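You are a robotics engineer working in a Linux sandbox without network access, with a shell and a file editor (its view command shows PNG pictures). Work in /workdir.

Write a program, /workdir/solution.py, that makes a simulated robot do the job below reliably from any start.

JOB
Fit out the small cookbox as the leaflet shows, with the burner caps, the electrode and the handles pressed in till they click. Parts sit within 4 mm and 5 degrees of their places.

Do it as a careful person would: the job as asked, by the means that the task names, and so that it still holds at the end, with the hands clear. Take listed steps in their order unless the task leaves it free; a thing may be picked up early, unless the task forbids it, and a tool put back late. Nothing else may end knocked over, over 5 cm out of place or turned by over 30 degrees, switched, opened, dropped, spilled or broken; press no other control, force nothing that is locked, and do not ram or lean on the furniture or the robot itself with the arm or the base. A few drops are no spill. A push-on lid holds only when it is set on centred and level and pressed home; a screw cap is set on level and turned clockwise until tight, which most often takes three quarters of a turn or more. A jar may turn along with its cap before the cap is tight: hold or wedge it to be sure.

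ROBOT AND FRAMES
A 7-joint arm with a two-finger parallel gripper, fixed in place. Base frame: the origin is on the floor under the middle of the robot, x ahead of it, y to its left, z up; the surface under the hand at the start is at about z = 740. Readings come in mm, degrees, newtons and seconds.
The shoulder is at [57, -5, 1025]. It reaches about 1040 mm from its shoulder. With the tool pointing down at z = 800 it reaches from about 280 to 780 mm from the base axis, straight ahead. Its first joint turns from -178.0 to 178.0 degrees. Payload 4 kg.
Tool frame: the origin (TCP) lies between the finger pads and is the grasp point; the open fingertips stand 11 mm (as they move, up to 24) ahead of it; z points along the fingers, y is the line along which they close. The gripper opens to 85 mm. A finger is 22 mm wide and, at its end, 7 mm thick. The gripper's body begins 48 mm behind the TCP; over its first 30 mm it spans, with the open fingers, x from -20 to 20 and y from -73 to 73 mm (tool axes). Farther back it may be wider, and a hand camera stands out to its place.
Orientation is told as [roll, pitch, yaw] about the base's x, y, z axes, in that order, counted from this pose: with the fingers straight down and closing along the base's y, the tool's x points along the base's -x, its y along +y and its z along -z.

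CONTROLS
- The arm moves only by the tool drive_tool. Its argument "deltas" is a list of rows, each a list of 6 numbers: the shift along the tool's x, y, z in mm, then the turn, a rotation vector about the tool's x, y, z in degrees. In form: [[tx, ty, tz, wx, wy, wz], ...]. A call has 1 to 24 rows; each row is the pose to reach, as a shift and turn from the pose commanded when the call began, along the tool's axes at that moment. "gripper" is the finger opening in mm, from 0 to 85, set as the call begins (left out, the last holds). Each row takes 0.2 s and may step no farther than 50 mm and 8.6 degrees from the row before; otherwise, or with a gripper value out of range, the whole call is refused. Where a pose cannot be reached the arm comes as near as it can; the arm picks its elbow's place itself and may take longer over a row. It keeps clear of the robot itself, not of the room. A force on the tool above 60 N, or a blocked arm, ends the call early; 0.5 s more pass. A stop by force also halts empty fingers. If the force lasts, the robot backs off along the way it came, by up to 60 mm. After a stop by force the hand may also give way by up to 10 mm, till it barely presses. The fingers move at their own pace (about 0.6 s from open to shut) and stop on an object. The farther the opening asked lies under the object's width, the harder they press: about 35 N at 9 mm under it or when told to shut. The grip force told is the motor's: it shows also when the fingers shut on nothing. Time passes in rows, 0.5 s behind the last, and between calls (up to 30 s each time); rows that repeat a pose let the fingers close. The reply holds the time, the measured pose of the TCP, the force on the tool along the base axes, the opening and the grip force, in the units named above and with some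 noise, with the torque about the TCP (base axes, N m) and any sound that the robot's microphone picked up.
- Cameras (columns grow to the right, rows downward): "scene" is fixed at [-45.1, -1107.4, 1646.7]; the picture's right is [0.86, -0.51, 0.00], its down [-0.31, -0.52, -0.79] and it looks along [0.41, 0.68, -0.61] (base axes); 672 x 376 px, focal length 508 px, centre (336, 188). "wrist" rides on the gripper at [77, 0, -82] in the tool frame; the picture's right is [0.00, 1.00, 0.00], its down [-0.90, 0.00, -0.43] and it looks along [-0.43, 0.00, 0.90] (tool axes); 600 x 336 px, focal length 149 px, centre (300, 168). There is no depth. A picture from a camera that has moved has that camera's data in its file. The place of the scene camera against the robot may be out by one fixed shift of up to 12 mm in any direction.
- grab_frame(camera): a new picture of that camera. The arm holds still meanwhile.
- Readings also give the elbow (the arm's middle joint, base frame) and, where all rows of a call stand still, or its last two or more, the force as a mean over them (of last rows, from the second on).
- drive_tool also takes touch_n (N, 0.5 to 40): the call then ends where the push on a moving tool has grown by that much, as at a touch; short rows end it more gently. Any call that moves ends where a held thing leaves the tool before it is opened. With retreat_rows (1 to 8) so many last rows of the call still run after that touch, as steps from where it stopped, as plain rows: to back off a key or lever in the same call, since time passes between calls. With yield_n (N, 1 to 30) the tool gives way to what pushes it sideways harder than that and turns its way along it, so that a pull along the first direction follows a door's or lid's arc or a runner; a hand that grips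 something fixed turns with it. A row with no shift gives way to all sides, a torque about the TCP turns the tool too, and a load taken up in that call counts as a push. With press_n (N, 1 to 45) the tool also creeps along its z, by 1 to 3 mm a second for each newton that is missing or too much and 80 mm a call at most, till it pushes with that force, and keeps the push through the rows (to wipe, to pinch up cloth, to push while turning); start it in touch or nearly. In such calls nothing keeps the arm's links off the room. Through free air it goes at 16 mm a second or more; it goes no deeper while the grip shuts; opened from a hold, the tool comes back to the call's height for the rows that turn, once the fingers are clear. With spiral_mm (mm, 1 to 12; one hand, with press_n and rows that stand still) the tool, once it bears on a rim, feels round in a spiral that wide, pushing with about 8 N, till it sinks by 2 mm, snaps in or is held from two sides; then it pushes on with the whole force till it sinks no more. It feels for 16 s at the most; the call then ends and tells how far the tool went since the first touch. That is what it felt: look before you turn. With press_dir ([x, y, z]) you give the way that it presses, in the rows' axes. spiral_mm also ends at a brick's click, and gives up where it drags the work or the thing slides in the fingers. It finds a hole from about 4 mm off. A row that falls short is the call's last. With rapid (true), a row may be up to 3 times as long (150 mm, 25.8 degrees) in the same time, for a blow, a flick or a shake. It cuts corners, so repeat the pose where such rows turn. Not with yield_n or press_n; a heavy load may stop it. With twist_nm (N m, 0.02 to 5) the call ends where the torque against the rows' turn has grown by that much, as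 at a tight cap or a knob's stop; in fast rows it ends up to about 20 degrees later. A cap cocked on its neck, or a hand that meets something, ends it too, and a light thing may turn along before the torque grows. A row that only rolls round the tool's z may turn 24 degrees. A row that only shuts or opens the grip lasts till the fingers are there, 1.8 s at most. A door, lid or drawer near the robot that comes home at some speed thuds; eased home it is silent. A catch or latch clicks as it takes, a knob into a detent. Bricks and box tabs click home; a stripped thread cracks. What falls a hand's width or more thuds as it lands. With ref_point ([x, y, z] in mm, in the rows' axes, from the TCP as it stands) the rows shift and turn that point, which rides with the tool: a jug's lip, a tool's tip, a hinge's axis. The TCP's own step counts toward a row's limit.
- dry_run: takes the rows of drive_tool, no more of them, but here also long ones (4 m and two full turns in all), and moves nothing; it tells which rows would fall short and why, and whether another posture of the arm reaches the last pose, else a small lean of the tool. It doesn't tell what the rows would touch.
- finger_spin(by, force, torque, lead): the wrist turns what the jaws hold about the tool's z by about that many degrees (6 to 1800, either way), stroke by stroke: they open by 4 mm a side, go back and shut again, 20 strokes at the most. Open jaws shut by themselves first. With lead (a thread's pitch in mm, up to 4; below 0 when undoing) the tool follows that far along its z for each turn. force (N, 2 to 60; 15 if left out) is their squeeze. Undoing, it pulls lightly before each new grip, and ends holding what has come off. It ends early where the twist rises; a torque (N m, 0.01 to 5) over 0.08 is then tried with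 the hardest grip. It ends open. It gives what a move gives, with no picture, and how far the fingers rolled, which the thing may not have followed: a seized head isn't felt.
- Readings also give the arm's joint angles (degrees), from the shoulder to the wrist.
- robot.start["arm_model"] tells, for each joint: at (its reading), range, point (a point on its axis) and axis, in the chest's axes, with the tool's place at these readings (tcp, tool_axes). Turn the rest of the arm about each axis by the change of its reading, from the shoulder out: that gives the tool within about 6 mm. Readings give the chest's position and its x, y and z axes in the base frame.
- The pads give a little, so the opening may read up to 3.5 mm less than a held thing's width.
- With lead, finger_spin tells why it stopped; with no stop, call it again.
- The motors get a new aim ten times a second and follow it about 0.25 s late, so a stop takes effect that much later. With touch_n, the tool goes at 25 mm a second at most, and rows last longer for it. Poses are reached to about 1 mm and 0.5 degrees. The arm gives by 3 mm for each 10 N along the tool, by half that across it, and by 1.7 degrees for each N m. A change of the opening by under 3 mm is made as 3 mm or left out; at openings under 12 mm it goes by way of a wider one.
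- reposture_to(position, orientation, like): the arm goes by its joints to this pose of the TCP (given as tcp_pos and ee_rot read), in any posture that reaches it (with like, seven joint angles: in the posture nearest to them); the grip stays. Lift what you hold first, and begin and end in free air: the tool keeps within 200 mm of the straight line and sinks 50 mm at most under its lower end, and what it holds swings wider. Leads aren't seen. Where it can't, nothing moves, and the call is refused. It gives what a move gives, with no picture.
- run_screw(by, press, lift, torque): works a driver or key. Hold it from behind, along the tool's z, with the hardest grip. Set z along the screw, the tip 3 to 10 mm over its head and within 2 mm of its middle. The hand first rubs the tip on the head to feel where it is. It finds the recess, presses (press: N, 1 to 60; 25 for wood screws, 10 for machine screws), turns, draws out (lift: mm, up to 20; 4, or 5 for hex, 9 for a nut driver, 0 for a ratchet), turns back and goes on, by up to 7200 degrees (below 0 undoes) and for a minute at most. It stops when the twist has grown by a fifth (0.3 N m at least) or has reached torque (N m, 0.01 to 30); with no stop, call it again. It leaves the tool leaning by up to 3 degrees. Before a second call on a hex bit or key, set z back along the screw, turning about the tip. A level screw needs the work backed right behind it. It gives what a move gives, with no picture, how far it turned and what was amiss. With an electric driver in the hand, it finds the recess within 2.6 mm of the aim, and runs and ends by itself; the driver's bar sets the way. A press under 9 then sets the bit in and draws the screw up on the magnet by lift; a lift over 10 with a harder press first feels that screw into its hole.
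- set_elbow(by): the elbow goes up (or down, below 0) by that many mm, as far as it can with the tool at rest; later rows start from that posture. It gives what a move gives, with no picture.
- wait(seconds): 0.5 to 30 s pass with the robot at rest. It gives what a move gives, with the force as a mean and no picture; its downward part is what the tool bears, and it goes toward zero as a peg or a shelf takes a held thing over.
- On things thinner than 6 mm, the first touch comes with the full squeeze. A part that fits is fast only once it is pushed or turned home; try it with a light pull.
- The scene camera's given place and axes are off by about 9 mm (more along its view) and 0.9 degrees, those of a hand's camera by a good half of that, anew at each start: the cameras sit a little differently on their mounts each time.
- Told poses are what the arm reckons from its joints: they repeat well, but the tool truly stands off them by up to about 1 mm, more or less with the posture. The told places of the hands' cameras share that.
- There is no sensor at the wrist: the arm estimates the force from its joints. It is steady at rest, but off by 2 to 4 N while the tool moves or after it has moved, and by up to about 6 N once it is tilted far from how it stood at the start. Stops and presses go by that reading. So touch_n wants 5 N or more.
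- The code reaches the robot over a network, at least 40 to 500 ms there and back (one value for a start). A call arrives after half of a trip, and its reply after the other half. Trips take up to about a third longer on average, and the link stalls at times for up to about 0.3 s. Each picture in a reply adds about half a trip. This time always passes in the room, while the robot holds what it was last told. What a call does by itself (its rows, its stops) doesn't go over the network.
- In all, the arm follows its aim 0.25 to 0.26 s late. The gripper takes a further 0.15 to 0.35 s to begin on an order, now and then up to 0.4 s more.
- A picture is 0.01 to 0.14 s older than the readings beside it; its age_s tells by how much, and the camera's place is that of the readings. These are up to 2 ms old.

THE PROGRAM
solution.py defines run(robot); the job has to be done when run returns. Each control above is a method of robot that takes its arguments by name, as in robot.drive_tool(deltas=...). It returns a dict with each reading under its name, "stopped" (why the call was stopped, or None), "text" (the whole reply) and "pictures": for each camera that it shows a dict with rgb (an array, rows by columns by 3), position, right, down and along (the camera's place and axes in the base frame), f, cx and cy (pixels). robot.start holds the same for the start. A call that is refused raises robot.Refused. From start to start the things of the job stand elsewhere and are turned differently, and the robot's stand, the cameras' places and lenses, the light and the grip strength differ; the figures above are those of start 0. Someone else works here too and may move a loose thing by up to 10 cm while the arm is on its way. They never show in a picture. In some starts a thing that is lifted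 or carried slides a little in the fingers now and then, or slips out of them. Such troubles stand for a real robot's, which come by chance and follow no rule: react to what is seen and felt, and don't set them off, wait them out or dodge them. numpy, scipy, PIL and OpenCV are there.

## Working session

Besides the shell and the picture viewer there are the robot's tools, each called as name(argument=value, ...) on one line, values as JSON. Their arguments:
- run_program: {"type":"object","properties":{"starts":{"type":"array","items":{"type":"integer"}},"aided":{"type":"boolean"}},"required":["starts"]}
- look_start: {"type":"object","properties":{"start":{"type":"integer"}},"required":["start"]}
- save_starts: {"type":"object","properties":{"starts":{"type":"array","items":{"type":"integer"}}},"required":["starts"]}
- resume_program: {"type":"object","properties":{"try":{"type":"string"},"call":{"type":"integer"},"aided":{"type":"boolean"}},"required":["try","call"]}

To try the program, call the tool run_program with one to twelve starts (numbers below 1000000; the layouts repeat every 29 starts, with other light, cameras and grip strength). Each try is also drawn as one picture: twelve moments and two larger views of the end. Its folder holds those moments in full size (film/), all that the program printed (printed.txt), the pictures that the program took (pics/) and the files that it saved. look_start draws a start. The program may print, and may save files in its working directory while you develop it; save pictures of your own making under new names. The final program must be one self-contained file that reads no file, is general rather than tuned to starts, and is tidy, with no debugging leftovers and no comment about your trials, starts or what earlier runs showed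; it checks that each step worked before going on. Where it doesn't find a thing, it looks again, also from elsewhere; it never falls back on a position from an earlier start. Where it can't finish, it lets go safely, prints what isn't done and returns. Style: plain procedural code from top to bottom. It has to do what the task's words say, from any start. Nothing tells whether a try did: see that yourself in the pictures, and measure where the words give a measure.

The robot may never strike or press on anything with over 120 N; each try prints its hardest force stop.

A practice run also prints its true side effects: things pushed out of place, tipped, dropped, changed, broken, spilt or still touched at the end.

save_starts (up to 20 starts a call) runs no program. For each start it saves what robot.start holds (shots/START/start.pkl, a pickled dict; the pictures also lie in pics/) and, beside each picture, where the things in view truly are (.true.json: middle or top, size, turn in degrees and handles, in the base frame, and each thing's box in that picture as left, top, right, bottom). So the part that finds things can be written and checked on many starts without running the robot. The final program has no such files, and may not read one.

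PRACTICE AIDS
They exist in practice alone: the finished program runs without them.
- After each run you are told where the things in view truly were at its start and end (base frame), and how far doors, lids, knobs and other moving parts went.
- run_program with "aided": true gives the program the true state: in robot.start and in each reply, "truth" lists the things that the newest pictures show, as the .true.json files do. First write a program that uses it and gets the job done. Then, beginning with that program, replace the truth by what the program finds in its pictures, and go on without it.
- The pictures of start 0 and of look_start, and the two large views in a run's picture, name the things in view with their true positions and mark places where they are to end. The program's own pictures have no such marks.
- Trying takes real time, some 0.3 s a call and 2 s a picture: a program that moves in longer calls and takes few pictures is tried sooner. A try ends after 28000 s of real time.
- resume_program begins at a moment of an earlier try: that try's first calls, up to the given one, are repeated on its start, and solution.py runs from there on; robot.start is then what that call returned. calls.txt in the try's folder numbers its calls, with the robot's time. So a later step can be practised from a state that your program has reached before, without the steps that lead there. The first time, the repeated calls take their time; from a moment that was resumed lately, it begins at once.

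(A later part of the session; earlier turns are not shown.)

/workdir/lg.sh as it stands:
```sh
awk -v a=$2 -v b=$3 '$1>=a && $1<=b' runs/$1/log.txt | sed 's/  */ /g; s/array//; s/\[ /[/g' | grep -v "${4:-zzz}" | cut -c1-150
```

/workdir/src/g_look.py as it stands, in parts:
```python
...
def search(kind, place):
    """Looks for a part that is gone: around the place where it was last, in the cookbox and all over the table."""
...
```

run_program(starts=[69,70,72,73,75,76,79,80,81,82,84,59], aided=true)

```text
start 69: the program ran to its end; ended at 1078 s after 542 calls; force stops 0; side effects: none; picture: runs/020_start69/film.png
truly, at the start (base frame, mm): short burner middle [449.0, 269.0, 759.0], turned 180.0 degrees; small grate middle [480.0, -384.0, 745.0], turned -3.0 degrees; short burner middle [503.0, 269.0, 759.0], turned 180.0 degrees; small grate middle [718.0, -396.0, 745.0], turned -25.0 degrees; short heat tent middle [587.0, 314.0, 752.0], turned 0.0 degrees; short heat tent middle [671.0, 298.0, 752.0], turned 4.0 degrees; short heat tent middle [799.0, 359.0, 752.0], turned 135.0 degrees; crossover tube middle [511.0, 91.0, 747.0], turned -76.0 degrees; burner cap middle [713.0, 152.0, 749.0], turned 23.0 degrees; burner cap middle [505.0, -249.0, 749.0], turned 136.0 degrees; carry handle middle [518.0, -7.0, 750.0], turned 7.0 degrees; carry handle middle [408.0, -184.0, 757.0], turned 7.0 degrees; spark electrode middle [415.0, -1.0, 760.0], turned 73.0 degrees; small cookbox middle [669.0, -59.0, 786.0], turned -90.0 degrees
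truly, at the end (base frame, mm): short burner middle [666.0, -131.0, 778.0], turned -90.0 degrees; small grate middle [669.0, 8.0, 827.0], turned 90.0 degrees; short burner middle [666.0, 14.0, 778.0], turned -90.0 degrees; small grate middle [670.0, -126.0, 827.0], turned -90.0 degrees; short heat tent middle [669.0, 13.0, 806.0], turned -90.0 degrees; short heat tent middle [669.0, -59.0, 806.0], turned -90.0 degrees; short heat tent middle [670.0, -131.0, 806.0], turned 90.0 degrees; crossover tube middle [690.0, -58.0, 778.0], turned -90.0 degrees; carry handle middle [669.0, 96.0, 823.0], turned -90.0 degrees; carry handle middle [669.0, -214.0, 823.0], turned 90.0 degrees; small cookbox middle [669.0, -59.0, 786.0], turned -90.0 degrees
The cookbox is fitted out.

start 70: the program ran to its end; ended at 897 s after 464 calls; force stops 0; side effects: none; picture: runs/020_start70/film.png
truly, at the start (base frame, mm): short burner middle [399.0, 219.0, 759.0], turned 180.0 degrees; small grate middle [475.0, -484.0, 745.0], turned -6.0 degrees; short burner middle [453.0, 219.0, 759.0], turned 180.0 degrees; small grate middle [697.0, -451.0, 745.0], turned 179.0 degrees; short heat tent middle [519.0, 264.0, 752.0], turned 5.0 degrees; short heat tent middle [617.0, 217.0, 752.0], turned 17.0 degrees; short heat tent middle [739.0, 304.0, 752.0], turned -7.0 degrees; crossover tube middle [460.0, -197.0, 747.0], turned -94.0 degrees; burner cap middle [476.0, 27.0, 749.0], turned -7.0 degrees; burner cap middle [475.0, -48.0, 749.0], turned -66.0 degrees; carry handle middle [396.0, -31.0, 763.0], turned 0.0 degrees; carry handle middle [419.0, -307.0, 757.0], turned -101.0 degrees; spark electrode middle [440.0, 81.0, 760.0], turned 179.0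 degrees; small cookbox middle [619.0, -109.0, 786.0], turned -90.0 degrees
truly, at the end (base frame, mm): short burner middle [616.0, -37.0, 778.0], turned -90.0 degrees; small grate middle [619.0, -42.0, 827.0], turned 90.0 degrees; short burner middle [616.0, -181.0, 778.0], turned -90.0 degrees; small grate middle [620.0, -177.0, 827.0], turned -90.0 degrees; short heat tent middle [619.0, -109.0, 806.0], turned -90.0 degrees; short heat tent middle [619.0, -37.0, 806.0], turned -90.0 degrees; short heat tent middle [619.0, -181.0, 806.0], turned -90.0 degrees; crossover tube middle [639.0, -109.0, 778.0], turned -90.0 degrees; carry handle middle [619.0, 46.0, 823.0], turned 90.0 degrees; carry handle middle [619.0, -264.0, 823.0], turned -90.0 degrees; small cookbox middle [619.0, -109.0, 786.0], turned -90.0 degrees
The cookbox is fitted out.

start 72: the program ran to its end; ended at 1177 s after 600 calls; force stops 0; side effects: cb handle0 on the floor; picture: runs/020_start72/film.png
truly, at the start (base frame, mm): short burner middle [298.0, 323.0, 759.0], turned 1.0 degrees; small grate middle [351.0, -285.0, 745.0], turned 7.0 degrees; short burner middle [353.0, 369.0, 759.0], turned 180.0 degrees; small grate middle [521.0, -290.0, 745.0], turned 2.0 degrees; short heat tent middle [441.0, 465.0, 752.0], turned 6.0 degrees; short heat tent middle [526.0, 383.0, 752.0], turned 1.0 degrees; short heat tent middle [653.0, 456.0, 752.0], turned -166.0 degrees; crossover tube middle [368.0, 127.0, 747.0], turned -109.0 degrees; burner cap middle [364.0, -7.0, 749.0], turned 130.0 degrees; burner cap middle [428.0, 294.0, 749.0], turned -33.0 degrees; carry handle middle [253.0, 114.0, 757.0], turned 175.0 degrees; carry handle middle [296.0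, -40.0, 763.0], turned 0.0 degrees; spark electrode middle [553.0, 248.0, 760.0], turned -10.0 degrees; small cookbox middle [519.0, 41.0, 786.0], turned -90.0 degrees; cookbox leaflet middle [764.0, 63.0, 873.0], turned -84.0 degrees
truly, at the end (base frame, mm): small grate middle [520.0, -26.0, 827.0], turned 90.0 degrees; small grate middle [519.0, 109.0, 827.0], turned 90.0 degrees; short heat tent middle [519.0, -31.0, 806.0], turned -90.0 degrees; short heat tent middle [519.0, 41.0, 806.0], turned 90.0 degrees; short heat tent middle [519.0, 113.0, 806.0], turned -90.0 degrees; crossover tube middle [539.0, 41.0, 778.0], turned -90.0 degrees; carry handle middle [519.0, 196.0, 823.0], turned 90.0 degrees; small cookbox middle [519.0, 41.0, 786.0], turned -90.0 degrees; cookbox leaflet middle [764.0, 63.0, 873.0], turned -84.0 degrees
Not fitted: 1 x handle

start 73: the program ran to its end; ended at 817 s after 444 calls; force stops 0; side effects: none; picture: runs/020_start73/film.png
truly, at the start (base frame, mm): short burner middle [92.0, 401.0, 759.0], turned -135.0 degrees; small grate middle [681.0, -113.0, 745.0], turned 39.0 degrees; short burner middle [49.0, 535.0, 752.0], turned 49.0 degrees; small grate middle [816.0, 156.0, 745.0], turned 43.0 degrees; short heat tent middle [205.0, 499.0, 752.0], turned 44.0 degrees; short heat tent middle [277.0, 540.0, 752.0], turned 48.0 degrees; short heat tent middle [375.0, 647.0, 752.0], turned 135.0 degrees; crossover tube middle [213.0, 338.0, 747.0], turned -162.0 degrees; burner cap middle [331.0, 266.0, 749.0], turned -24.0 degrees; burner cap middle [599.0, 67.0, 749.0], turned 131.0 degrees; carry handle middle [258.0, 179.0, 757.0], turned -139.0 degrees; carry handle middle [357.0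, 210.0, 759.0], turned 112.0 degrees; spark electrode middle [411.0, 157.0, 760.0], turned -161.0 degrees; small cookbox middle [479.0, 325.0, 786.0], turned -45.0 degrees
truly, at the end (base frame, mm): small grate middle [432.0, 374.0, 827.0], turned 135.0 degrees; small grate middle [528.0, 278.0, 827.0], turned 135.0 degrees; short heat tent middle [428.0, 377.0, 806.0], turned -45.0 degrees; short heat tent middle [479.0, 325.0, 806.0], turned -45.0 degrees; short heat tent middle [530.0, 274.0, 806.0], turned 135.0 degrees; crossover tube middle [494.0, 340.0, 778.0], turned 135.0 degrees; carry handle middle [370.0, 435.0, 823.0], turned 135.0 degrees; carry handle middle [589.0, 216.0, 823.0], turned 135.0 degrees; small cookbox middle [479.0, 325.0, 786.0], turned -45.0 degrees
The cookbox is fitted out.

start 75: the program ran to its end; ended at 812 s after 488 calls; force stops 0; side effects: none; picture: runs/020_start75/film.png
truly, at the start (base frame, mm): short burner middle [472.0, -92.0, 759.0], turned 135.0 degrees; small grate middle [40.0, -594.0, 745.0], turned -41.0 degrees; short burner middle [510.0, -130.0, 759.0], turned 135.0 degrees; small grate middle [189.0, -795.0, 745.0], turned -140.0 degrees; short heat tent middle [653.0, -197.0, 752.0], turned -46.0 degrees; short heat tent middle [579.0, -345.0, 752.0], turned 51.0 degrees; short heat tent middle [770.0, -290.0, 752.0], turned 163.0 degrees; crossover tube middle [308.0, -327.0, 747.0], turned -135.0 degrees; burner cap middle [214.0, -619.0, 749.0], turned -26.0 degrees; burner cap middle [384.0, -300.0, 749.0], turned 149.0 degrees; carry handle middle [293.0, -267.0, 763.0], turned -45.0 degrees; carry handle middle [448.0, -230.0, 757.0], turned -143.0 degrees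; spark electrode middle [351.0, -150.0, 760.0], turned 91.0 degrees
truly, at the end (base frame, mm): small grate middle [444.0, -432.0, 827.0], turned 45.0 degrees; small grate middle [348.0, -527.0, 827.0], turned -135.0 degrees; short heat tent middle [447.0, -428.0, 806.0], turned -135.0 degrees; short heat tent middle [397.0, -479.0, 806.0], turned 45.0 degrees; short heat tent middle [345.0, -530.0, 806.0], turned -135.0 degrees; crossover tube middle [410.0, -494.0, 778.0], turned -135.0 degrees; carry handle middle [506.0, -370.0, 823.0], turned 45.0 degrees; carry handle middle [287.0, -589.0, 823.0], turned -135.0 degrees; small cookbox middle [396.0, -479.0, 786.0], turned -135.0 degrees
The cookbox is fitted out.

start 76: the program ran to its end; ended at 793 s after 538 calls; force stops 0; side effects: none; picture: runs/020_start76/film.png
truly, at the start (base frame, mm): short burner middle [578.0, 14.0, 759.0], turned 135.0 degrees; small grate middle [170.0, -477.0, 745.0], turned 130.0 degrees; short burner middle [616.0, -24.0, 759.0], turned 135.0 degrees; small grate middle [343.0, -647.0, 745.0], turned 129.0 degrees; short heat tent middle [662.0, -110.0, 752.0], turned 132.0 degrees; short heat tent middle [751.0, -124.0, 752.0], turned -47.0 degrees; short heat tent middle [874.0, -224.0, 752.0], turned 4.0 degrees; crossover tube middle [753.0, -325.0, 747.0], turned 36.0 degrees; burner cap middle [498.0, -81.0, 749.0], turned 49.0 degrees; burner cap middle [313.0, -335.0, 749.0], turned -41.0 degrees; carry handle middle [399.0, -161.0, 763.0], turned -45.0 degrees; carry handle middle [287.0, -273.0, 763.0], turned -45.0 degrees; spark electrode middle [536.0, 38.0, 760.0], turned 90.0 degrees; small cookbox middle [502.0,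 -373.0, 786.0], turned -135.0 degrees
truly, at the end (base frame, mm): short burner middle [450.0, -422.0, 778.0], turned -135.0 degrees; small grate middle [455.0, -421.0, 827.0], turned -135.0 degrees; small grate middle [550.0, -326.0, 827.0], turned -135.0 degrees; short heat tent middle [452.0, -424.0, 806.0], turned 45.0 degrees; short heat tent middle [503.0, -373.0, 806.0], turned -135.0 degrees; short heat tent middle [554.0, -322.0, 806.0], turned 45.0 degrees; crossover tube middle [517.0, -387.0, 778.0], turned 45.0 degrees; carry handle middle [393.0, -483.0, 823.0], turned -136.0 degrees; carry handle middle [612.0, -263.0, 823.0], turned 45.0 degrees; small cookbox middle [502.0, -373.0, 786.0], turned -135.0 degrees
The cookbox is fitted out.

start 79: the program ran to its end; ended at 721 s after 455 calls; force stops 0; side effects: none; picture: runs/020_start79/film.png
truly, at the start (base frame, mm): short burner middle [449.0, 319.0, 759.0], turned 180.0 degrees; small grate middle [502.0, -387.0, 745.0], turned 179.0 degrees; short burner middle [503.0, 319.0, 759.0], turned 180.0 degrees; small grate middle [716.0, -328.0, 745.0], turned 17.0 degrees; short heat tent middle [586.0, 338.0, 752.0], turned 1.0 degrees; short heat tent middle [667.0, 334.0, 752.0], turned 1.0 degrees; short heat tent middle [806.0, 242.0, 752.0], turned -96.0 degrees; crossover tube middle [516.0, -114.0, 747.0], turned -89.0 degrees; burner cap middle [514.0, 25.0, 749.0], turned 10.0 degrees; burner cap middle [418.0, -240.0, 749.0], turned 9.0 degrees; carry handle middle [446.0, 69.0, 763.0], turned 0.0 degrees; carry handle middle [446.0, -90.0, 763.0], turned 0.0 degrees; spark electrode middle [475.0, 176.0, 760.0], turned 175.0 degrees; small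 cookbox middle [669.0, -9.0, 786.0], turned -90.0 degrees
truly, at the end (base frame, mm): small grate middle [670.0, 58.0, 827.0], turned -90.0 degrees; small grate middle [670.0, -76.0, 827.0], turned 90.0 degrees; short heat tent middle [669.0, -9.0, 806.0], turned -90.0 degrees; short heat tent middle [670.0, 64.0, 806.0], turned -90.0 degrees; short heat tent middle [670.0, -81.0, 806.0], turned -90.0 degrees; crossover tube middle [690.0, -8.0, 778.0], turned -90.0 degrees; carry handle middle [669.0, 146.0, 823.0], turned -90.0 degrees; carry handle middle [669.0, -164.0, 823.0], turned 90.0 degrees; small cookbox middle [669.0, -9.0, 786.0], turned -90.0 degrees
The cookbox is fitted out.

start 80: the program ran to its end; ended at 928 s after 479 calls; force stops 0; side effects: none; picture: runs/020_start80/film.png
truly, at the start (base frame, mm): short burner middle [349.0, 369.0, 759.0], turned 180.0 degrees; small grate middle [440.0, -285.0, 745.0], turned -178.0 degrees; short burner middle [403.0, 369.0, 759.0], turned 180.0 degrees; small grate middle [646.0, -305.0, 745.0], turned -28.0 degrees; short heat tent middle [577.0, 375.0, 752.0], turned -28.0 degrees; short heat tent middle [403.0, 171.0, 752.0], turned 180.0 degrees; short heat tent middle [771.0, 405.0, 752.0], turned -7.0 degrees; burner cap middle [402.0, 30.0, 749.0], turned -48.0 degrees; burner cap middle [433.0, -144.0, 749.0], turned -28.0 degrees; carry handle middle [346.0, 119.0, 763.0], turned 0.0 degrees; carry handle middle [346.0, -40.0, 763.0], turned 0.0 degrees; spark electrode middle [403.0, -53.0, 760.0], turned 76.0 degrees; small cookbox middle [569.0, 41.0, 786.0], turned -90.0 degrees
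truly, at the end (base frame, mm): small grate middle [569.0, -26.0, 827.0], turned -90.0 degrees; small grate middle [569.0, 108.0, 827.0], turned -90.0 degrees; short heat tent middle [569.0, -31.0, 806.0], turned -90.0 degrees; short heat tent middle [569.0, 41.0, 806.0], turned 90.0 degrees; short heat tent middle [569.0, 113.0, 806.0], turned -90.0 degrees; crossover tube middle [589.0, 41.0, 778.0], turned -90.0 degrees; carry handle middle [569.0, 196.0, 823.0], turned -90.0 degrees; carry handle middle [569.0, -114.0, 823.0], turned 90.0 degrees; small cookbox middle [569.0, 41.0, 786.0], turned -90.0 degrees
The cookbox is fitted out.

start 81: the program ran to its end; ended at 848 s after 503 calls; force stops 0; side effects: none; picture: runs/020_start81/film.png
truly, at the start (base frame, mm): short burner middle [349.0, 369.0, 759.0], turned 180.0 degrees; small grate middle [395.0, -360.0, 745.0], turned 10.0 degrees; short burner middle [403.0, 369.0, 759.0], turned 180.0 degrees; small grate middle [582.0, -326.0, 745.0], turned -170.0 degrees; short heat tent middle [462.0, 364.0, 752.0], turned 2.0 degrees; short heat tent middle [559.0, 372.0, 752.0], turned 7.0 degrees; short heat tent middle [707.0, 392.0, 752.0], turned 38.0 degrees; crossover tube middle [418.0, 95.0, 747.0], turned -92.0 degrees; burner cap middle [400.0, 208.0, 749.0], turned -41.0 degrees; burner cap middle [452.0, -187.0, 749.0], turned -120.0 degrees; carry handle middle [416.0, -29.0, 757.0], turned 163.0 degrees; carry handle middle [345.0, -163.0, 750.0], turned 56.0 degrees; spark electrode middle [306.0, 290.0, 760.0], turned -135.0 degrees; small cookbox middle [569.0, 41.0, 786.0], turned -90.0 degrees
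truly, at the end (base frame, mm): small grate middle [570.0, -27.0, 827.0], turned 90.0 degrees; small grate middle [569.0, 109.0, 827.0], turned -90.0 degrees; short heat tent middle [569.0, 114.0, 806.0], turned -90.0 degrees; short heat tent middle [568.0, -31.0, 806.0], turned -90.0 degrees; short heat tent middle [569.0, 41.0, 806.0], turned 90.0 degrees; crossover tube middle [589.0, 41.0, 778.0], turned -90.0 degrees; carry handle middle [569.0, -114.0, 823.0], turned -90.0 degrees; carry handle middle [569.0, 196.0, 823.0], turned 89.0 degrees; small cookbox middle [569.0, 41.0, 786.0], turned -90.0 degrees
The cookbox is fitted out.

start 82: the program ran to its end; ended at 713 s after 441 calls; force stops 0; side effects: none; picture: runs/020_start82/film.png
truly, at the start (base frame, mm): short burner middle [163.0, 401.0, 759.0], turned -135.0 degrees; small grate middle [689.0, -86.0, 745.0], turned 42.0 degrees; short burner middle [201.0, 440.0, 759.0], turned -135.0 degrees; small grate middle [814.0, 153.0, 745.0], turned 32.0 degrees; short heat tent middle [278.0, 472.0, 752.0], turned -148.0 degrees; short heat tent middle [335.0, 536.0, 752.0], turned 43.0 degrees; short heat tent middle [394.0, 672.0, 752.0], turned -140.0 degrees; crossover tube middle [358.0, 299.0, 747.0], turned -43.0 degrees; burner cap middle [235.0, 321.0, 749.0], turned -122.0 degrees; burner cap middle [579.0, 17.0, 749.0], turned -23.0 degrees; carry handle middle [450.0, 188.0, 757.0], turned 20.0 degrees; carry handle middle [450.0, 110.0, 763.0], turned 45.0 degrees; spark electrode middle [277.0, 342.0, 760.0], turned 11.0 degrees; small cookbox middle [550.0, 325.0, 786.0], turned -45.0 degrees
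truly, at the end (base frame, mm): short burner middle [497.0, 375.0, 778.0], turned -45.0 degrees; small grate middle [502.0, 373.0, 827.0], turned 135.0 degrees; small grate middle [599.0, 279.0, 827.0], turned 135.0 degrees; short heat tent middle [499.0, 377.0, 806.0], turned 135.0 degrees; short heat tent middle [550.0, 326.0, 806.0], turned -45.0 degrees; short heat tent middle [601.0, 275.0, 806.0], turned 135.0 degrees; crossover tube middle [564.0, 340.0, 778.0], turned -45.0 degrees; carry handle middle [440.0, 435.0, 823.0], turned -45.0 degrees; carry handle middle [660.0, 216.0, 823.0], turned 135.0 degrees; small cookbox middle [550.0, 325.0, 786.0], turned -45.0 degrees
The cookbox is fitted out.

start 84: the program ran to its end; ended at 824 s after 483 calls; force stops 0; side effects: none; picture: runs/020_start84/film.png
truly, at the start (base frame, mm): short burner middle [408.0, 346.0, 750.0], turned -6.0 degrees; small grate middle [495.0, -439.0, 745.0], turned -173.0 degrees; short burner middle [503.0, 269.0, 759.0], turned 180.0 degrees; small grate middle [756.0, -421.0, 745.0], turned 36.0 degrees; short heat tent middle [570.0, 272.0, 752.0], turned -3.0 degrees; short heat tent middle [733.0, 256.0, 752.0], turned -1.0 degrees; short heat tent middle [867.0, 339.0, 752.0], turned -9.0 degrees; crossover tube middle [506.0, 69.0, 747.0], turned -60.0 degrees; burner cap middle [642.0, -272.0, 749.0], turned 60.0 degrees; burner cap middle [498.0, -28.0, 749.0], turned 16.0 degrees; carry handle middle [446.0, 19.0, 763.0], turned 0.0 degrees; carry handle middle [494.0, -233.0, 759.0], turned -134.0 degrees; spark electrode middle [492.0, 159.0, 760.0], turned -8.0 degrees
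truly, at the end (base frame, mm): short burner middle [666.0, 13.0, 778.0], turned -90.0 degrees; small grate middle [669.0, 9.0, 827.0], turned -90.0 degrees; short burner middle [666.0, -130.0, 778.0], turned -90.0 degrees; small grate middle [670.0, -127.0, 827.0], turned 90.0 degrees; short heat tent middle [670.0, 14.0, 806.0], turned 90.0 degrees; short heat tent middle [670.0, -59.0, 806.0], turned -90.0 degrees; short heat tent middle [669.0, -130.0, 806.0], turned -90.0 degrees; crossover tube middle [690.0, -58.0, 778.0], turned -90.0 degrees; carry handle middle [669.0, 96.0, 823.0], turned -90.0 degrees; carry handle middle [669.0, -214.0, 823.0], turned -90.0 degrees; small cookbox middle [669.0, -59.0, 786.0], turned -90.0 degrees
The cookbox is fitted out.

start 59: the program ran to its end; ended at 843 s after 506 calls; force stops 0; side effects: none; picture: runs/020_start59/film.png
truly, at the start (base frame, mm): short burner middle [226.0, 376.0, 750.0], turned 123.0 degrees; small grate middle [562.0, -24.0, 745.0], turned 45.0 degrees; short burner middle [235.0, 596.0, 750.0], turned -136.0 degrees; small grate middle [807.0, 106.0, 745.0], turned 93.0 degrees; short heat tent middle [159.0, 510.0, 752.0], turned 42.0 degrees; short heat tent middle [475.0, 550.0, 752.0], turned 49.0 degrees; short heat tent middle [303.0, 601.0, 752.0], turned 46.0 degrees; crossover tube middle [311.0, 295.0, 747.0], turned 143.0 degrees; burner cap middle [340.0, 481.0, 749.0], turned -159.0 degrees; burner cap middle [659.0, 233.0, 749.0], turned -72.0 degrees; carry handle middle [70.0, 347.0, 750.0], turned 46.0 degrees; carry handle middle [379.0, 110.0, 763.0], turned 45.0 degrees; spark electrode middle [422.0, 189.0, 760.0], turned -163.0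 degrees; small cookbox middle [479.0, 325.0, 786.0], turned -45.0 degrees
truly, at the end (base frame, mm): small grate middle [432.0, 372.0, 827.0], turned 135.0 degrees; small grate middle [527.0, 278.0, 827.0], turned 135.0 degrees; short heat tent middle [429.0, 376.0, 806.0], turned -45.0 degrees; short heat tent middle [531.0, 274.0, 806.0], turned -45.0 degrees; short heat tent middle [480.0, 326.0, 806.0], turned 135.0 degrees; crossover tube middle [494.0, 340.0, 778.0], turned -45.0 degrees; carry handle middle [589.0, 216.0, 823.0], turned -45.0 degrees; carry handle middle [370.0, 435.0, 823.0], turned 135.0 degrees; small cookbox middle [479.0, 325.0, 786.0], turned -45.0 degrees
The cookbox is fitted out.
```

```bash
cd /workdir && python story.py 020 && grep -n -A14 ">> .* handle" runs/020_start72/log.txt | sed 's/  */ /g; s/array//; s/\[ /[/g' | cut -c1-260 | tail -18
```

```text
== 020_start59 L1 843 c506 p171  END cpu 144
  297 tub NONE SLIDE SEAT
  428 ten SEAT drop pick- SEAT
  720 han LAY90 SEAT
== 020_start69 L11 1078 c542 p184  END cpu 166
  0 bur REPOSTURE SEAT
  887 han LAY90 LAY90 LAY90 SEAT
== 020_start70 L12 896 c464 p159  END cpu 131
  357 tub LAY0 SEAT
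== 020_start72 L14 1177 c600 p229  END cpu 262
  486 ten SEAT drop pick- SEAT
  726 han SEAT drop hu(95,0.0 e201/95) st(93,0.1 e201/93) survey hu(26,0.2 e133/26) SEAT
  898 han NONE hu(0,0.0 e175/0) survey st(90,0.2 e227/90) hu(10,0.5 e285/10) st(180,0.7 e300/180) hu(24,0.2 e280/24) st(24,0.3 e280/24) hu(63,0.2 e297/63) st(63,0.5 e297/63) hu(106,0.0 e298/106) st(1,0.0 e302/1) NONE hu(93,0.1 e221/93) survey hu(43,0.4 e278/43) st(34,0.0 e280/34) hu(81,0.6 e147/81) st(76,0.5 e147/76) NONE hu(68,0.1 e578/6
== 020_start73 L15 817 c444 p153  END cpu 118
== 020_start75 L17 812 c488 p165  END cpu 182
  0 bur REPOSTURE SEAT
  159 cap SEAT conf- SEAT
  286 cap SEAT ih213
  412 ele hu(0,0.5) SEAT hit5
== 020_start76 L18 793 c538 p178  END cpu 128
  610 han SEAT WRONG5
  666 han SEAT hit9 hit10 hit10 hit6 hit10 aside SEAT
== 020_start79 L21 721 c455 p157  END cpu 132
== 020_start80 L22 928 c479 p164  END cpu 147
  0 bur REPOSTURE SEAT
== 020_start81 L23 848 c503 p170  END cpu 156
  151 cap SEAT conf- SEAT
  736 han LAY90 SEAT
== 020_start82 L24 713 c441 p153  END cpu 118
== 020_start84 L26 824 c483 p168  END cpu 111
  408 ten SEAT drop SEAT
170- 822 c460 p167 check_box True [0.1 0.3 -0.1] s0.60 TRUE[0.2 -0.5] y-0.1 t0 
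171- 822 c460 p167 hunt handle [-181.1 23.2 93.6] yaw108 tilt26 s0.24 TRUE[-41.8 -104.1 -70.8] y-17.8 t0 [11s]
--
175: 849 c466 p170 >> seat handle cost 3.7 lean 10,10 grip [-18.4 0. 32.6] to [0.1 155.3 83.3] yaw180 tilt0
176- 858 c469 p171 reach_for (([-0.3, -0. , -0. ]), 's0.97', 'TRUE[0.1 0.3 -0.2] y-0.1 t0') 
177- 862 c472 p172 look_in_hand [0.1 0. 0.1 0. 0.1 0. ] s0.93 TRUE[-0.1 0.4 -0.5] y-0.3 t2 
178- 864 c473 p172 pick (True, 20.1) 
179- 870 c476 p173 look_in_hand [0.6 -0. 1.4 -0. 3.6 -0. ] s0.90 TRUE[-0.4 0.3 -1. ] y0.1 t3 
180- 870 c476 p173 check_box True [0. -0.4 0.1] s0.62 TRUE[0.2 -0.1] y-0.1 t0 
181- 875 c479 p173 feel (False, 'left 0.9', ([0.3, 155.3, 87.8])) 
182- 883 c484 p173 ! heard: snap F [-7.6, -3.9, 30.3] gap 0.0 
183- 887 c485 p173 press (True, ([-0.3, 155.6, 83.4]), [-2.8, -1.5, 14.2]) 
184- 898 c494 p177 check_box True [-0.1 0.3 -0.1] s0.61 TRUE[0.3 -0.4] y-0.0 t0 
185- 898 c494 p177 confirm True handle s1.00 TRUE[0.4 -0.6 -0.3] y-0.0 t0 
186- 898 c494 p177 seat True 
187- 898 c494 p177 next_move NONE handle 
188- 909 c502 p181 check_box True [0.1 -0.1 0. ] s0.60 TRUE[0.2 -0.3] y-0.1 t0 
189- 909 c502 p181 hunt handle [0. -0.1 0.1] yaw-0 tilt0 s0.00 TRUE[0.5 154.7 82.8] y0.0 t0 [10s]
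```

```bash
cd /workdir; awk '$1>=726 && $1<=770' runs/020_start72/log.txt | sed 's/  */ /g; s/array//; s/\[ /[/g' | cut -c1-230; echo; bash lg.sh 020_start76 610 793 "check_box\|update_th"; echo; bash lg.sh 020_start75 286 500 "check_box"; grep -h "left the tool" runs/01[5-9]*/log.txt runs/020*/log.txt | wc -l
```

```text
 726 c410 p145 check_box True [-0.3 0.1 -0.2] s0.53 TRUE[0.3 -0.1] y-0.1 t0 
 726 c410 p145 note_if_seated True [0. 67.4 86.9] yaw-180 tilt0 
 726 c410 p145 confirm True grate s2.07 TRUE[0.5 0.4 -0.2] y-0.1 t0 
 726 c410 p145 seat True 
 744 c416 p148 study handle [-266. 73.5 17. ] yaw85 tilt0 s1.60 TRUE[0.4 -0.3 -0.2] y-0.5 t0 views 3 
 744 c416 p148 >> seat handle cost 3.6 lean 10,10 grip [18.4 -0. 32.6] to [-0.1 -155.4 83.1] yaw0 tilt0
 750 c419 p149 reach_for (([0.1, 0.2, -0. ]), 's0.88', 'TRUE[0.4 -0.3 -0.2] y-0.5 t0') 
 754 c422 p150 look_in_hand [-0.2 -0.1 0. -0. 0.1 -0. ] s0.86 TRUE[-0.5 -0.6 -0.2] y0.4 t1 
 756 c423 p150 pick (True, 20.1) 
 756 c424 p150 ! stopped in row 4: the held thing left the tool F [1.9, 0.8, -0.7] gap 6.0 ([254.6, 133.3, 884.8], [0.2, -9.6, -94.4], [5.7, 15.7, -44.3, 130.4, 22.6, 48.4, 19.5])
 757 c424 p150 travel ('FAILED', '[18.6 -155.5 138.3] yaw0 tilt170', '[-264. 92.5 144.6] yaw85 tilt170') 
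 757 c424 p150 seat False 
 757 c425 p150 ! heard: thud F [1.3, 1.0, -0.3] gap 32.1 ([254.6, 133.3, 884.7], [0.2, -9.6, -94.4], [5.7, 15.7, -44.3, 130.4, 22.6, 48.4, 19.5])

 610 c393 p140 note_if_seated True [0.1 67.9 86.9] yaw180 tilt0 
 610 c393 p140 confirm True grate s1.86 TRUE[0. -1.1 -0.7] y0.1 t0 
 610 c393 p140 seat True 
 619 c399 p143 study handle [-223.7 77. 22.6] yaw90 tilt5 s1.58 TRUE[0. -0.7 0. ] y0.2 t0 views 3 
 626 c405 p146 study handle [-223.2 -82.3 22.2] yaw90 tilt0 s1.34 TRUE[-0.2 0.1 0.5] y0.1 t0 views 3 
 626 c405 p146 >> seat handle cost 2.6 lean 0,0 grip [0. 0. 31.] to [-0.3 155.5 83.4] yaw-180 tilt0
 632 c408 p147 reach_for (([0.5, 0.2, 0. ]), 's0.96', 'TRUE[-0.2 0.1 0.5] y0.1 t0') 
 635 c411 p148 look_in_hand [0.5 0. -0.1 0. -0.2 0. ] s0.87 TRUE[-0.5 -0.7 0.4] y0.1 t0 
 637 c412 p148 pick (True, 20.0) 
 642 c415 p149 look_in_hand [0.3 0.1 0.1 0. -0.6 0. ] s0.81 TRUE[0.1 -0.3 0.6] y0.1 t1 
 647 c418 p149 feel (False, 'left -0.2', ([-0.9, 155.8, 86.8])) 
 654 c422 p149 feel (True, 'left -1.5', '') 
 654 c423 p149 ! heard: snap F [-11.4, 3.6, 29.1] gap 0.0 
 657 c424 p149 press (True, ([0.1, 154.5, 84.2]), [-7.5, 2.0, 17.9]) 
 666 c433 p153 confirm True handle s1.00 TRUE[-3.8 2.4 2.2] y0.1 t0 
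 666 c433 p153 seat True 
 671 c439 p156 study handle [-223. 77. 23.1] yaw90 tilt5 s1.42 TRUE[-0.7 -0.8 -0.4] y0.2 t0 views 3 
 671 c439 p156 >> seat handle cost 2.7 lean 5,0 grip [0. 0. 31.] to [2.7 -157.8 80.4] yaw0 tilt0
 677 c442 p157 reach_for (([-0.9, 0.8, -0. ]), 's0.84', 'TRUE[-0.7 -0.8 -0.4] y0.2 t0') 
 681 c445 p158 look_in_hand [0.1 0.1 0.1 0. -0. -0. ] s0.81 TRUE[1.2 0.1 -0.3] y0.2 t0 
 682 c446 p158 pick (True, 20.4) 
 687 c449 p159 look_in_hand [-0.1 -0. 0.3 -0. -0.4 -0. ] s0.81 TRUE[-0. -0.3 -0.4] y-0.0 t5 
 693 c453 p159 feel (True, 'left 8.9', ([0.2, -155.3, 95.9])) 
 696 c457 p160 look_in_hand [0. -0. 0.2 -0. -0.5 -0. ] s0.87 TRUE[-0.5 -0.7 0.4] y0.5 t5 
 702 c461 p160 feel (True, 'left 9.9', ([-1. , -155.3, 96.9])) 
 705 c465 p161 look_in_hand [-0.1 0. 0.1 0. 0.2 -0. ] s0.84 TRUE[-0.4 -1. 0.6] y0.1 t4 
 710 c469 p161 feel (True, 'left 9.5', ([0.7, -155. , 96.5])) 
 713 c473 p162 look_in_hand [-0.1 -0. -0.1 -0. -0. -0. ] s0.84 TRUE[-0.2 -0.7 0.3] y-0.0 t4 
 720 c477 p162 feel (True, 'left 6.2', ([-0.6, -153.5, 93.2])) 
 723 c481 p163 look_in_hand [-0.1 -0. 0.4 -0. -0.2 -0. ] s0.79 TRUE[0.7 -0.6 1.1] y0.1 t4 
 728 c485 p163 feel (True, 'left 9.9', ([0.2, -156.7, 96.9])) 
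 729 c486 p163 seat False 
 733 c489 p164 look_in_hand [-0.1 0. 0. -0. -0.1 0. ] s0.94 TRUE[-0.5 -0.9 0.5] y0.1 t4 
 737 c492 p164 feel (True, 'left -0.5', ([-120.4, -233.8, 19.1])) 
 740 c494 p164 lay True 
 740 c494 p164 put_aside False 
 756 c508 p171 study handle [-119.7 -235.4 17. ] yaw-15 tilt0 s1.31 TRUE[-0.4 0.7 -0.4] y-0.1 t0 views 3 
 756 c508 p171 >> seat handle cost 1.3 lean 0,0 grip [-30. 0. 31.] to [1. -156.5 80.3] yaw-0 tilt0
 759 c511 p172 reach_for (([-0.4, 0.4, -0. ]), 's0.95', 'TRUE[-0.4 0.7 -0.4] y-0.1 t0') 
 763 c514 p173 look_in_hand [1. -0.2 0.3 -0. 0.1 -0.1] s0.92 TRUE[-0.6 0. 0. ] y-0.1 t0 
 764 c515 p173 pick (True, 20.0) 
 768 c518 p174 look_in_hand [0.2 0. 0.5 0. -0.1 0. ] s0.79 TRUE[-0.2 -0.6 0.6] y0.6 t0 
 773 c522 p174 feel (False, 'left 0.3', ([-0.3, -155.7, 87.3])) 
 780 c526 p174 feel (True, 'left -0.6', '') 
 780 c527 p174 ! heard: snap F [-7.1, 9.5, 29.5] gap 0.0 
 783 c528 p174 press (True, ([-0.3, -154.8, 84.9]), [-4.5, 5.9, 17.6]) 
 791 c537 p178 confirm True handle s1.00 TRUE[0.5 -0.1 0.6] y-0.7 t0 
 791 c537 p178 seat True 
 793 c538 p178 END cpu 128

 286 c146 p56 confirm True cap s1.00 TRUE[0.8 1.9 -0.2] t0 
 286 c146 p56 seat True 
 297 c152 p59 study cap [-135.2 116.7 8.9] yaw-88 tilt0 s1.89 TRUE[0.1 1.7 0.2] t0 views 3 
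 297 c152 p59 >> seat cap cost 1.9 lean 10,10 grip [-0. -3.5 20.5] to [68.7 -72.2 48.2] yaw-90 tilt0
 308 c155 p60 reach_for (([0., 0., 0.]), 's0.00', 'TRUE[204.7 -43. 39.2] t0') 
 312 c158 p61 look_in_hand [-0. 0. 0. -0. 0. -0.] s0.00 TRUE[205.2 -43. 38.1] t0 
 313 c159 p61 pick (True, 15.6) 
 317 c162 p62 look_in_hand [-0.2 0. 1.9 0. -0.2 0. ] s0.73 TRUE[0.9 0.7 0.6] t0 
 322 c165 p62 feel (False, 'left -2.4', ([68.9, -72. , 48.6])) 
 322 c166 p62 ! heard: snap F [-6.3, 11.0, 28.7] gap 15.2 
 326 c167 p62 press (True, ([70.4, -72. , 43.5]), [-4.2, 7.0, 19.0]) 
 336 c177 p66 confirm True cap s1.00 TRUE[1.8 1.5 0.1] t0 
 336 c177 p66 seat True 
 355 c183 p69 update_things +burner rack [-191.1 302.6 0. ] yaw-90 tilt0 s1.03 ; +tube [-169.5 43.5 8. ] yaw90 tilt0 s1.31 TRUE[0.2 1.8 -1. ] y0.3 t0;
 355 c183 p69 study tube [-169.8 43.5 7. ] yaw90 tilt0 s1.23 TRUE[0.4 1.9 0. ] y0.4 t0 views 3 
 355 c183 p69 >> slide tube cost 6.6 lean 0,0 grip [-0. -8. 29.7] to [-178. 32.1 7. ] yaw90 tilt0
 368 c186 p70 reach_for (([0.1, 0.1, -0. ]), 's0.83', 'TRUE[0.4 1.9 0. ] y0.4 t0') 
 370 c187 p70 feel (True, 'left 0.0', '') 
 374 c191 p70 slide True 
 381 c197 p73 study tube [-177.4 32.6 7. ] yaw90 tilt0 s1.25 TRUE[1. 1.3 0. ] y0.3 t0 views 3 
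 381 c197 p73 >> seat tube cost 2.1 lean 0,0 grip [0. 0. 19.5] to [20. -0.1 37.8] yaw90 tilt0
 386 c200 p74 reach_for (([0.2, -0.3, -0. ]), 's0.77', 'TRUE[1. 1.3 0. ] y0.3 t0') 
 390 c203 p75 look_in_hand [-0.7 0.1 0.1 0. 0.3 0. ] s0.52 TRUE[-0.5 1.2 0.1] y0.5 t0 
 392 c204 p75 pick (True, 12.0) 
 396 c207 p76 look_in_hand [-1. 0.2 2.1 0. -1. 0.1] s0.58 TRUE[0.5 0.3 1.9] y0.1 t0 
 401 c210 p76 feel (False, 'left -1.7', ([20.2, -0. , 36.1])) 
 412 c220 p80 note_if_seated True [20. -0.7 38.3] yaw90 tilt1 
 412 c220 p80 confirm True tube s1.77 TRUE[1.2 0.7 0.1] y0.4 t0 
 412 c220 p80 seat True 
 425 c226 p83 update_things +electrode [-265.4 199.7 20.2] yaw9 tilt0 s0.67 TRUE[0.3 0.5 -0.1] t0; -electrode 
 425 c226 p83 study electrode [-265.4 199.7 20. ] yaw-57 tilt0 s0.52 TRUE[0.3 0.6 0.1] t0 views 3 
 425 c226 p83 hunt electrode [-265.4 199.7 20.3] yaw-99 tilt0 s0.48 TRUE[0.4 0.5 -0.2] t0 [5s]
 425 c226 p83 study electrode [-265.3 199.7 20. ] yaw170 tilt0 s0.66 TRUE[0.3 0.6 0.1] t0 views 3 
 425 c226 p83 >> seat electrode cost 0.8 lean 0,0 grip [0. 0. 18.] to [-42. -0.2 37.2] yaw180 tilt0
 437 c229 p84 reach_for (([0.1, 0. , -0. ]), 's0.16', 'TRUE[0.3 0.6 0.1] t0') 
 441 c232 p85 look_in_hand [0.4 0. 0. 0. -0. -0. ] s0.21 TRUE[0.1 0.5 0.1] t0 
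 443 c233 p85 pick (True, 13.7) 
 447 c236 p86 look_in_hand [0. 0. -0. 0. 0. -0.] s0.50 TRUE[0.6 0.4 0.4] t0 
 453 c240 p86 feel (True, 'left 5.4', ([-41.9, 0.1, 45.4])) 
 456 c244 p87 look_in_hand [-0. 0. -0.5 0. 0. 0. ] s0.55 TRUE[0.9 0.7 -0.8] t0 
 462 c248 p87 feel (True, 'left 2.0', ([-42.5, 0.5, 42. ])) 
 462 c249 p87 ! heard: snap F [-1.1, 5.7, 30.3] gap 13.7 
 465 c250 p87 press (True, ([-41.6, 0.2, 34.3]), [1.4, 0.8, 14.4]) 
 475 c260 p91 confirm True electrode s1.00 TRUE[1. 1.7 -0.1] t0 
 475 c260 p91 seat True 
 488 c266 p94 study tent [-19.1 380.6 12.4] yaw89 tilt0 s1.43 TRUE[-0.3 1.6 -0.4] y0.2 t0 views 3 
 488 c266 p94 >> seat tent cost 0.3 lean 0,0 grip [0. 0. 10.5] to [0.1 72. 66.1] yaw0 tilt0
 493 c269 p95 reach_for (([-0.4, 0. , -0. ]), 's0.81', 'TRUE[-0.3 1.6 -0.4] y0.2 t0') 
 497 c272 p96 look_in_hand [0.2 -0.3 0.3 -0.2 0. -0.2] s0.68 TRUE[-0.3 1.2 -0.2] y0.2 t0 
 498 c273 p96 pick (True, 44.1) 
37
```

```bash
cd /workdir && export OMP_NUM_THREADS=1 OPENBLAS_NUM_THREADS=1; grep check_box runs/020_start76/log.txt | awk '$1>560' | sed 's/  */ /g' | cut -c1-110; cat t11.py; python t11.py refit,gleam 020_start75:83 | tail -12;  python bench.py 020_start76:156 020_start75:83; python - <<'EOF'
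import glob,re,numpy as np
for f in sorted(glob.glob('/workdir/runs/0[12][0789]_*/log.txt')):
    for l in open(f):
        m=re.search(r'check_box True.*TRUE\[([^\]]*)',l)
        if m and np.linalg.norm([float(x) for x in m.group(1).split()])>2.6: print(f.split('/')[3],' '.join(l.split())[:100])
EOF
```

```text
 570 c364 p130 check_box True [-0.2 -0.6 0.1] s0.46 TRUE[-0.7 -0.1] y0.0 t0 
 595 c380 p136 check_box True [-0.2 0.3 -0.3] s0.40 TRUE[-0.4 -0.2] y0.4 t0 
 610 c393 p140 check_box True [0.6 0.3 0.3] s0.45 TRUE[-0.6 -0.8] y0.1 t0 
 642 c415 p149 check_box True [-0.8 -1.1 -0. ] s0.60 TRUE[-0.8 0.6] y0.1 t0 
 666 c433 p153 check_box True [ 0.9 -3. 0. ] s0.46 TRUE[-3.6 2. ] y0.1 t0 
 687 c449 p159 check_box True [ 0.7 3.6 -0. ] s0.48 TRUE[-1.5 -1. ] y0.1 t0 
 696 c457 p160 check_box True [ 0. -0.3 0. ] s0.49 TRUE[-1.7 -0.8] y0.0 t0 
 705 c465 p161 check_box True [-0.1 -0. 0. ] s0.54 TRUE[-1.7 -0.7] y0.0 t0 
 713 c473 p162 check_box True [ 0. 0.2 -0.1] s0.53 TRUE[-1.5 -0.9] y0.1 t0 
 723 c481 p163 check_box True [-0. -0.1 0.1] s0.53 TRUE[-1.6 -0.8] y0.0 t0 
 747 c502 p168 check_box True [-0.5 -1.8 -0.3] s0.39 TRUE[-2.5 0.8] y0.3 t0 
 768 c518 p174 check_box True [ 1.4 1. -0.3] s0.36 TRUE[-2.8 -0.9] y0.6 t0 
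 791 c537 p178 check_box True [-1.6 0.9 0.3] s0.40 TRUE[-1. -0.4] y0.3 t0 
from bench import *
def tr(name):
    f=getattr(off,name)
    def g(*a,**k):
        r=f(*a,**k); 
        if name=='at_rest': r=list(r)
        for t in (r if isinstance(r,list) else [r or a[0]]):
            if t.kind==E['kind']:
                map_heights(t) if name=='settle' else 0
                print('  ',name,'s%.2f st%.2f'%(t.score,steadiness(t)),(inv(S.frame)@t.pose)[:3,3].round(),'e%.0f/%.0f'%err(t,T))
        return r
    setattr(off,name,g)
for n in sys.argv[1].split(','): tr(n)
for a in sys.argv[2:]:
    E=named(a); V,p=setup(E); T=[x for w in V for x in tposes(w) if x['kind']==E['kind']]
    print([(t.kind,(inv(S.frame)@t.pose)[:3,3].round().tolist(),round(t.score,1)) for t in S.things if t.seat is None],{str(apply(inv(S.frame),t['centre']).round()) for t in T})
    print(play(E))
[('tent', [34.0, 224.0, 12.0], np.float64(1.1)), ('tent', [130.0, 398.0, 12.0], np.float64(1.0)), ('tent', [-19.0, 379.0, 12.0], np.float64(0.7)), ('handle rack', [-223.0, -1.0, 0.0], np.float64(1.2)), ('grate', [-169.0, -334.0, 5.0], np.float64(1.5)), ('grate', [79.0, -370.0, 5.0], np.float64(1.5)), ('burner rack', [-191.0, 303.0, 0.0], np.float64(1.0)), ('handle', [-139.0, 212.0, 17.0], np.float64(1.4)), ('handle', [-223.0, 76.0, 23.0], np.float64(1.3)), ('electrode', [-263.0, 198.0, 21.0], np.float64(1.1))] {'[-265.  200.   20.]'}
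ok   020_start76:156 handle s1.4 e1/5 1s
MISS 020_start75:83 electrode  9s
017_start45 55 c28 p14 check_box True [ 0.4 -0.1 -0. ] s0.31 TRUE[-23.5 -0.1] y-0.1 t0
017_start45 138 c64 p30 check_box True [-0.6 0. 0. ] s0.35 TRUE[-22.9 -0.2] y-0.1 t0
017_start45 149 c72 p31 check_box True [-0.9 0.2 -0.1] s0.31 TRUE[-22. -0.4] y0.0 t0
017_start45 169 c85 p35 check_box True [-1. -0.2 0.2] s0.31 TRUE[-21. -0.2] y-0.1 t0
017_start45 206 c102 p41 check_box True [ 1.9 0.1 -0.1] s0.31 TRUE[-22.9 -0.3] y-0.1 t0
017_start45 217 c110 p42 check_box True [-0.6 -0. 0. ] s0.35 TRUE[-22.3 -0.2] y-0.1 t0
017_start45 235 c123 p46 check_box True [-1. -0.1 0. ] s0.33 TRUE[-21.2 -0.1] y-0.1 t0
017_start45 264 c139 p52 check_box True [ 1.3 -0.1 -0.1] s0.33 TRUE[-22.5 -0. ] y-0.0 t0
017_start45 282 c152 p56 check_box True [-1.3 0.2 0.1] s0.33 TRUE[-21.2 -0.2] y-0.1 t0
017_start45 310 c168 p62 check_box True [-0. -0.1 -0. ] s0.31 TRUE[-21.2 -0.2] y-0.1 t0
017_start45 321 c176 p63 check_box True [-0.4 -0.1 -0. ] s0.26 TRUE[-20.8 -0. ] y-0.1 t0
017_start45 332 c184 p64 check_box True [1.7 0.2 0.1] s0.37 TRUE[-22.5 -0.2] y-0.2 t0
017_start45 343 c192 p65 check_box True [ 0.4 -0. -0. ] s0.36 TRUE[-22.9 -0.2] y-0.2 t0
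017_start45 354 c200 p66 check_box True [-0.2 -0.1 0. ] s0.37 TRUE[-22.7 -0.1] y-0.2 t0
017_start45 388 c222 p71 check_box True [-1.5 0.1 -0.1] s0.33 TRUE[-21.2 -0.2] y-0.2 t0
017_start45 442 c252 p81 check_box True [ 1.1 -0. -0.1] s0.27 TRUE[-22.4 -0.2] y-0.1 t0
017_start45 452 c260 p82 check_box True [0.5 0.1 0. ] s0.26 TRUE[-22.9 -0.3] y-0.1 t0
017_start45 461 c268 p83 check_box True [ 0.3 0.1 -0. ] s0.23 TRUE[-23.2 -0.3] y-0.1 t0
017_start45 471 c276 p84 check_box True [ 0.5 -0.3 0. ] s0.23 TRUE[-23.7 -0.1] y-0.1 t0
017_start45 480 c284 p85 check_box True [0.9 0.1 0. ] s0.23 TRUE[-24.6 -0.2] y-0.1 t0
017_start45 501 c301 p89 check_box True [-0.6 -0.1 0. ] s0.30 TRUE[-24.1 -0.1] y-0.1 t0
017_start45 536 c324 p98 check_box True [-0.9 -0. -0.1] s0.30 TRUE[-23.2 -0.1] y-0.1 t0
017_start45 579 c340 p104 check_box True [-0.1 0.1 0.1] s0.30 TRUE[-23.1 -0.2] y-0.1 t0
017_start45 588 c348 p105 check_box True [1. 0.2 0. ] s0.27 TRUE[-24.1 -0.4] y-0.1 t0
017_start51 342 c154 p60 check_box True [ 0. 1.6 -0. ] s0.45 TRUE[ 0.3 -3.5] y-0.1 t0
017_start51 354 c162 p61 check_box True [-0.1 -0. -0. ] s0.43 TRUE[ 0.4 -3.5] y-0.1 t0
017_start51 379 c174 p62 check_box True [ 0. 0. -0.] s0.44 TRUE[ 0.4 -3.5] y-0.1 t0
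020_start76 666 c433 p153 check_box True [ 0.9 -3. 0. ] s0.46 TRUE[-3.6 2. ] y0.1 t0
020_start76 747 c502 p168 check_box True [-0.5 -1.8 -0.3] s0.39 TRUE[-2.5 0.8] y0.3 t0
020_start76 768 c518 p174 check_box True [ 1.4 1. -0.3] s0.36 TRUE[-2.8 -0.9] y0.6 t0Traceback (most recent call last):
  File "/workdir/t11.py", line 17, in <module>
    print(play(E))
          ~~~~^^^
  File "/workdir/bench.py", line 44, in play
    off.look_at=lambda p:V; place=part.pose[:2,3].copy(); old=without(S.things,[part]); got=inspect(part)
                                                                                            ~~~~~~~^^^^^^
  File "/workdir/src/g_look.py", line 149, in inspect
    update_things(views)
    ~~~~~~~~~~~~~^^^^^^^
  File "/workdir/src/e_parts.py", line 189, in update_things
    if refit(thing, best_views(thing, views), 0.02).score > 0.65:
       ~~~~~^^^^^^^^^^^^^^^^^^^^^^^^^^^^^^^^^^^^^^^
  File "/workdir/t11.py", line 5, in g
    r=f(*a,**k);
  File "/workdir/src/e_parts.py", line 160, in refit
    colour = (gleam if thing.kind == "electrode" else colour_share)(thing, views)
  File "/workdir/t11.py", line 8, in g
    if t.kind==E['kind']:
       ^^^^^^
AttributeError: 'numpy.float64' object has no attribute 'kind'
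```

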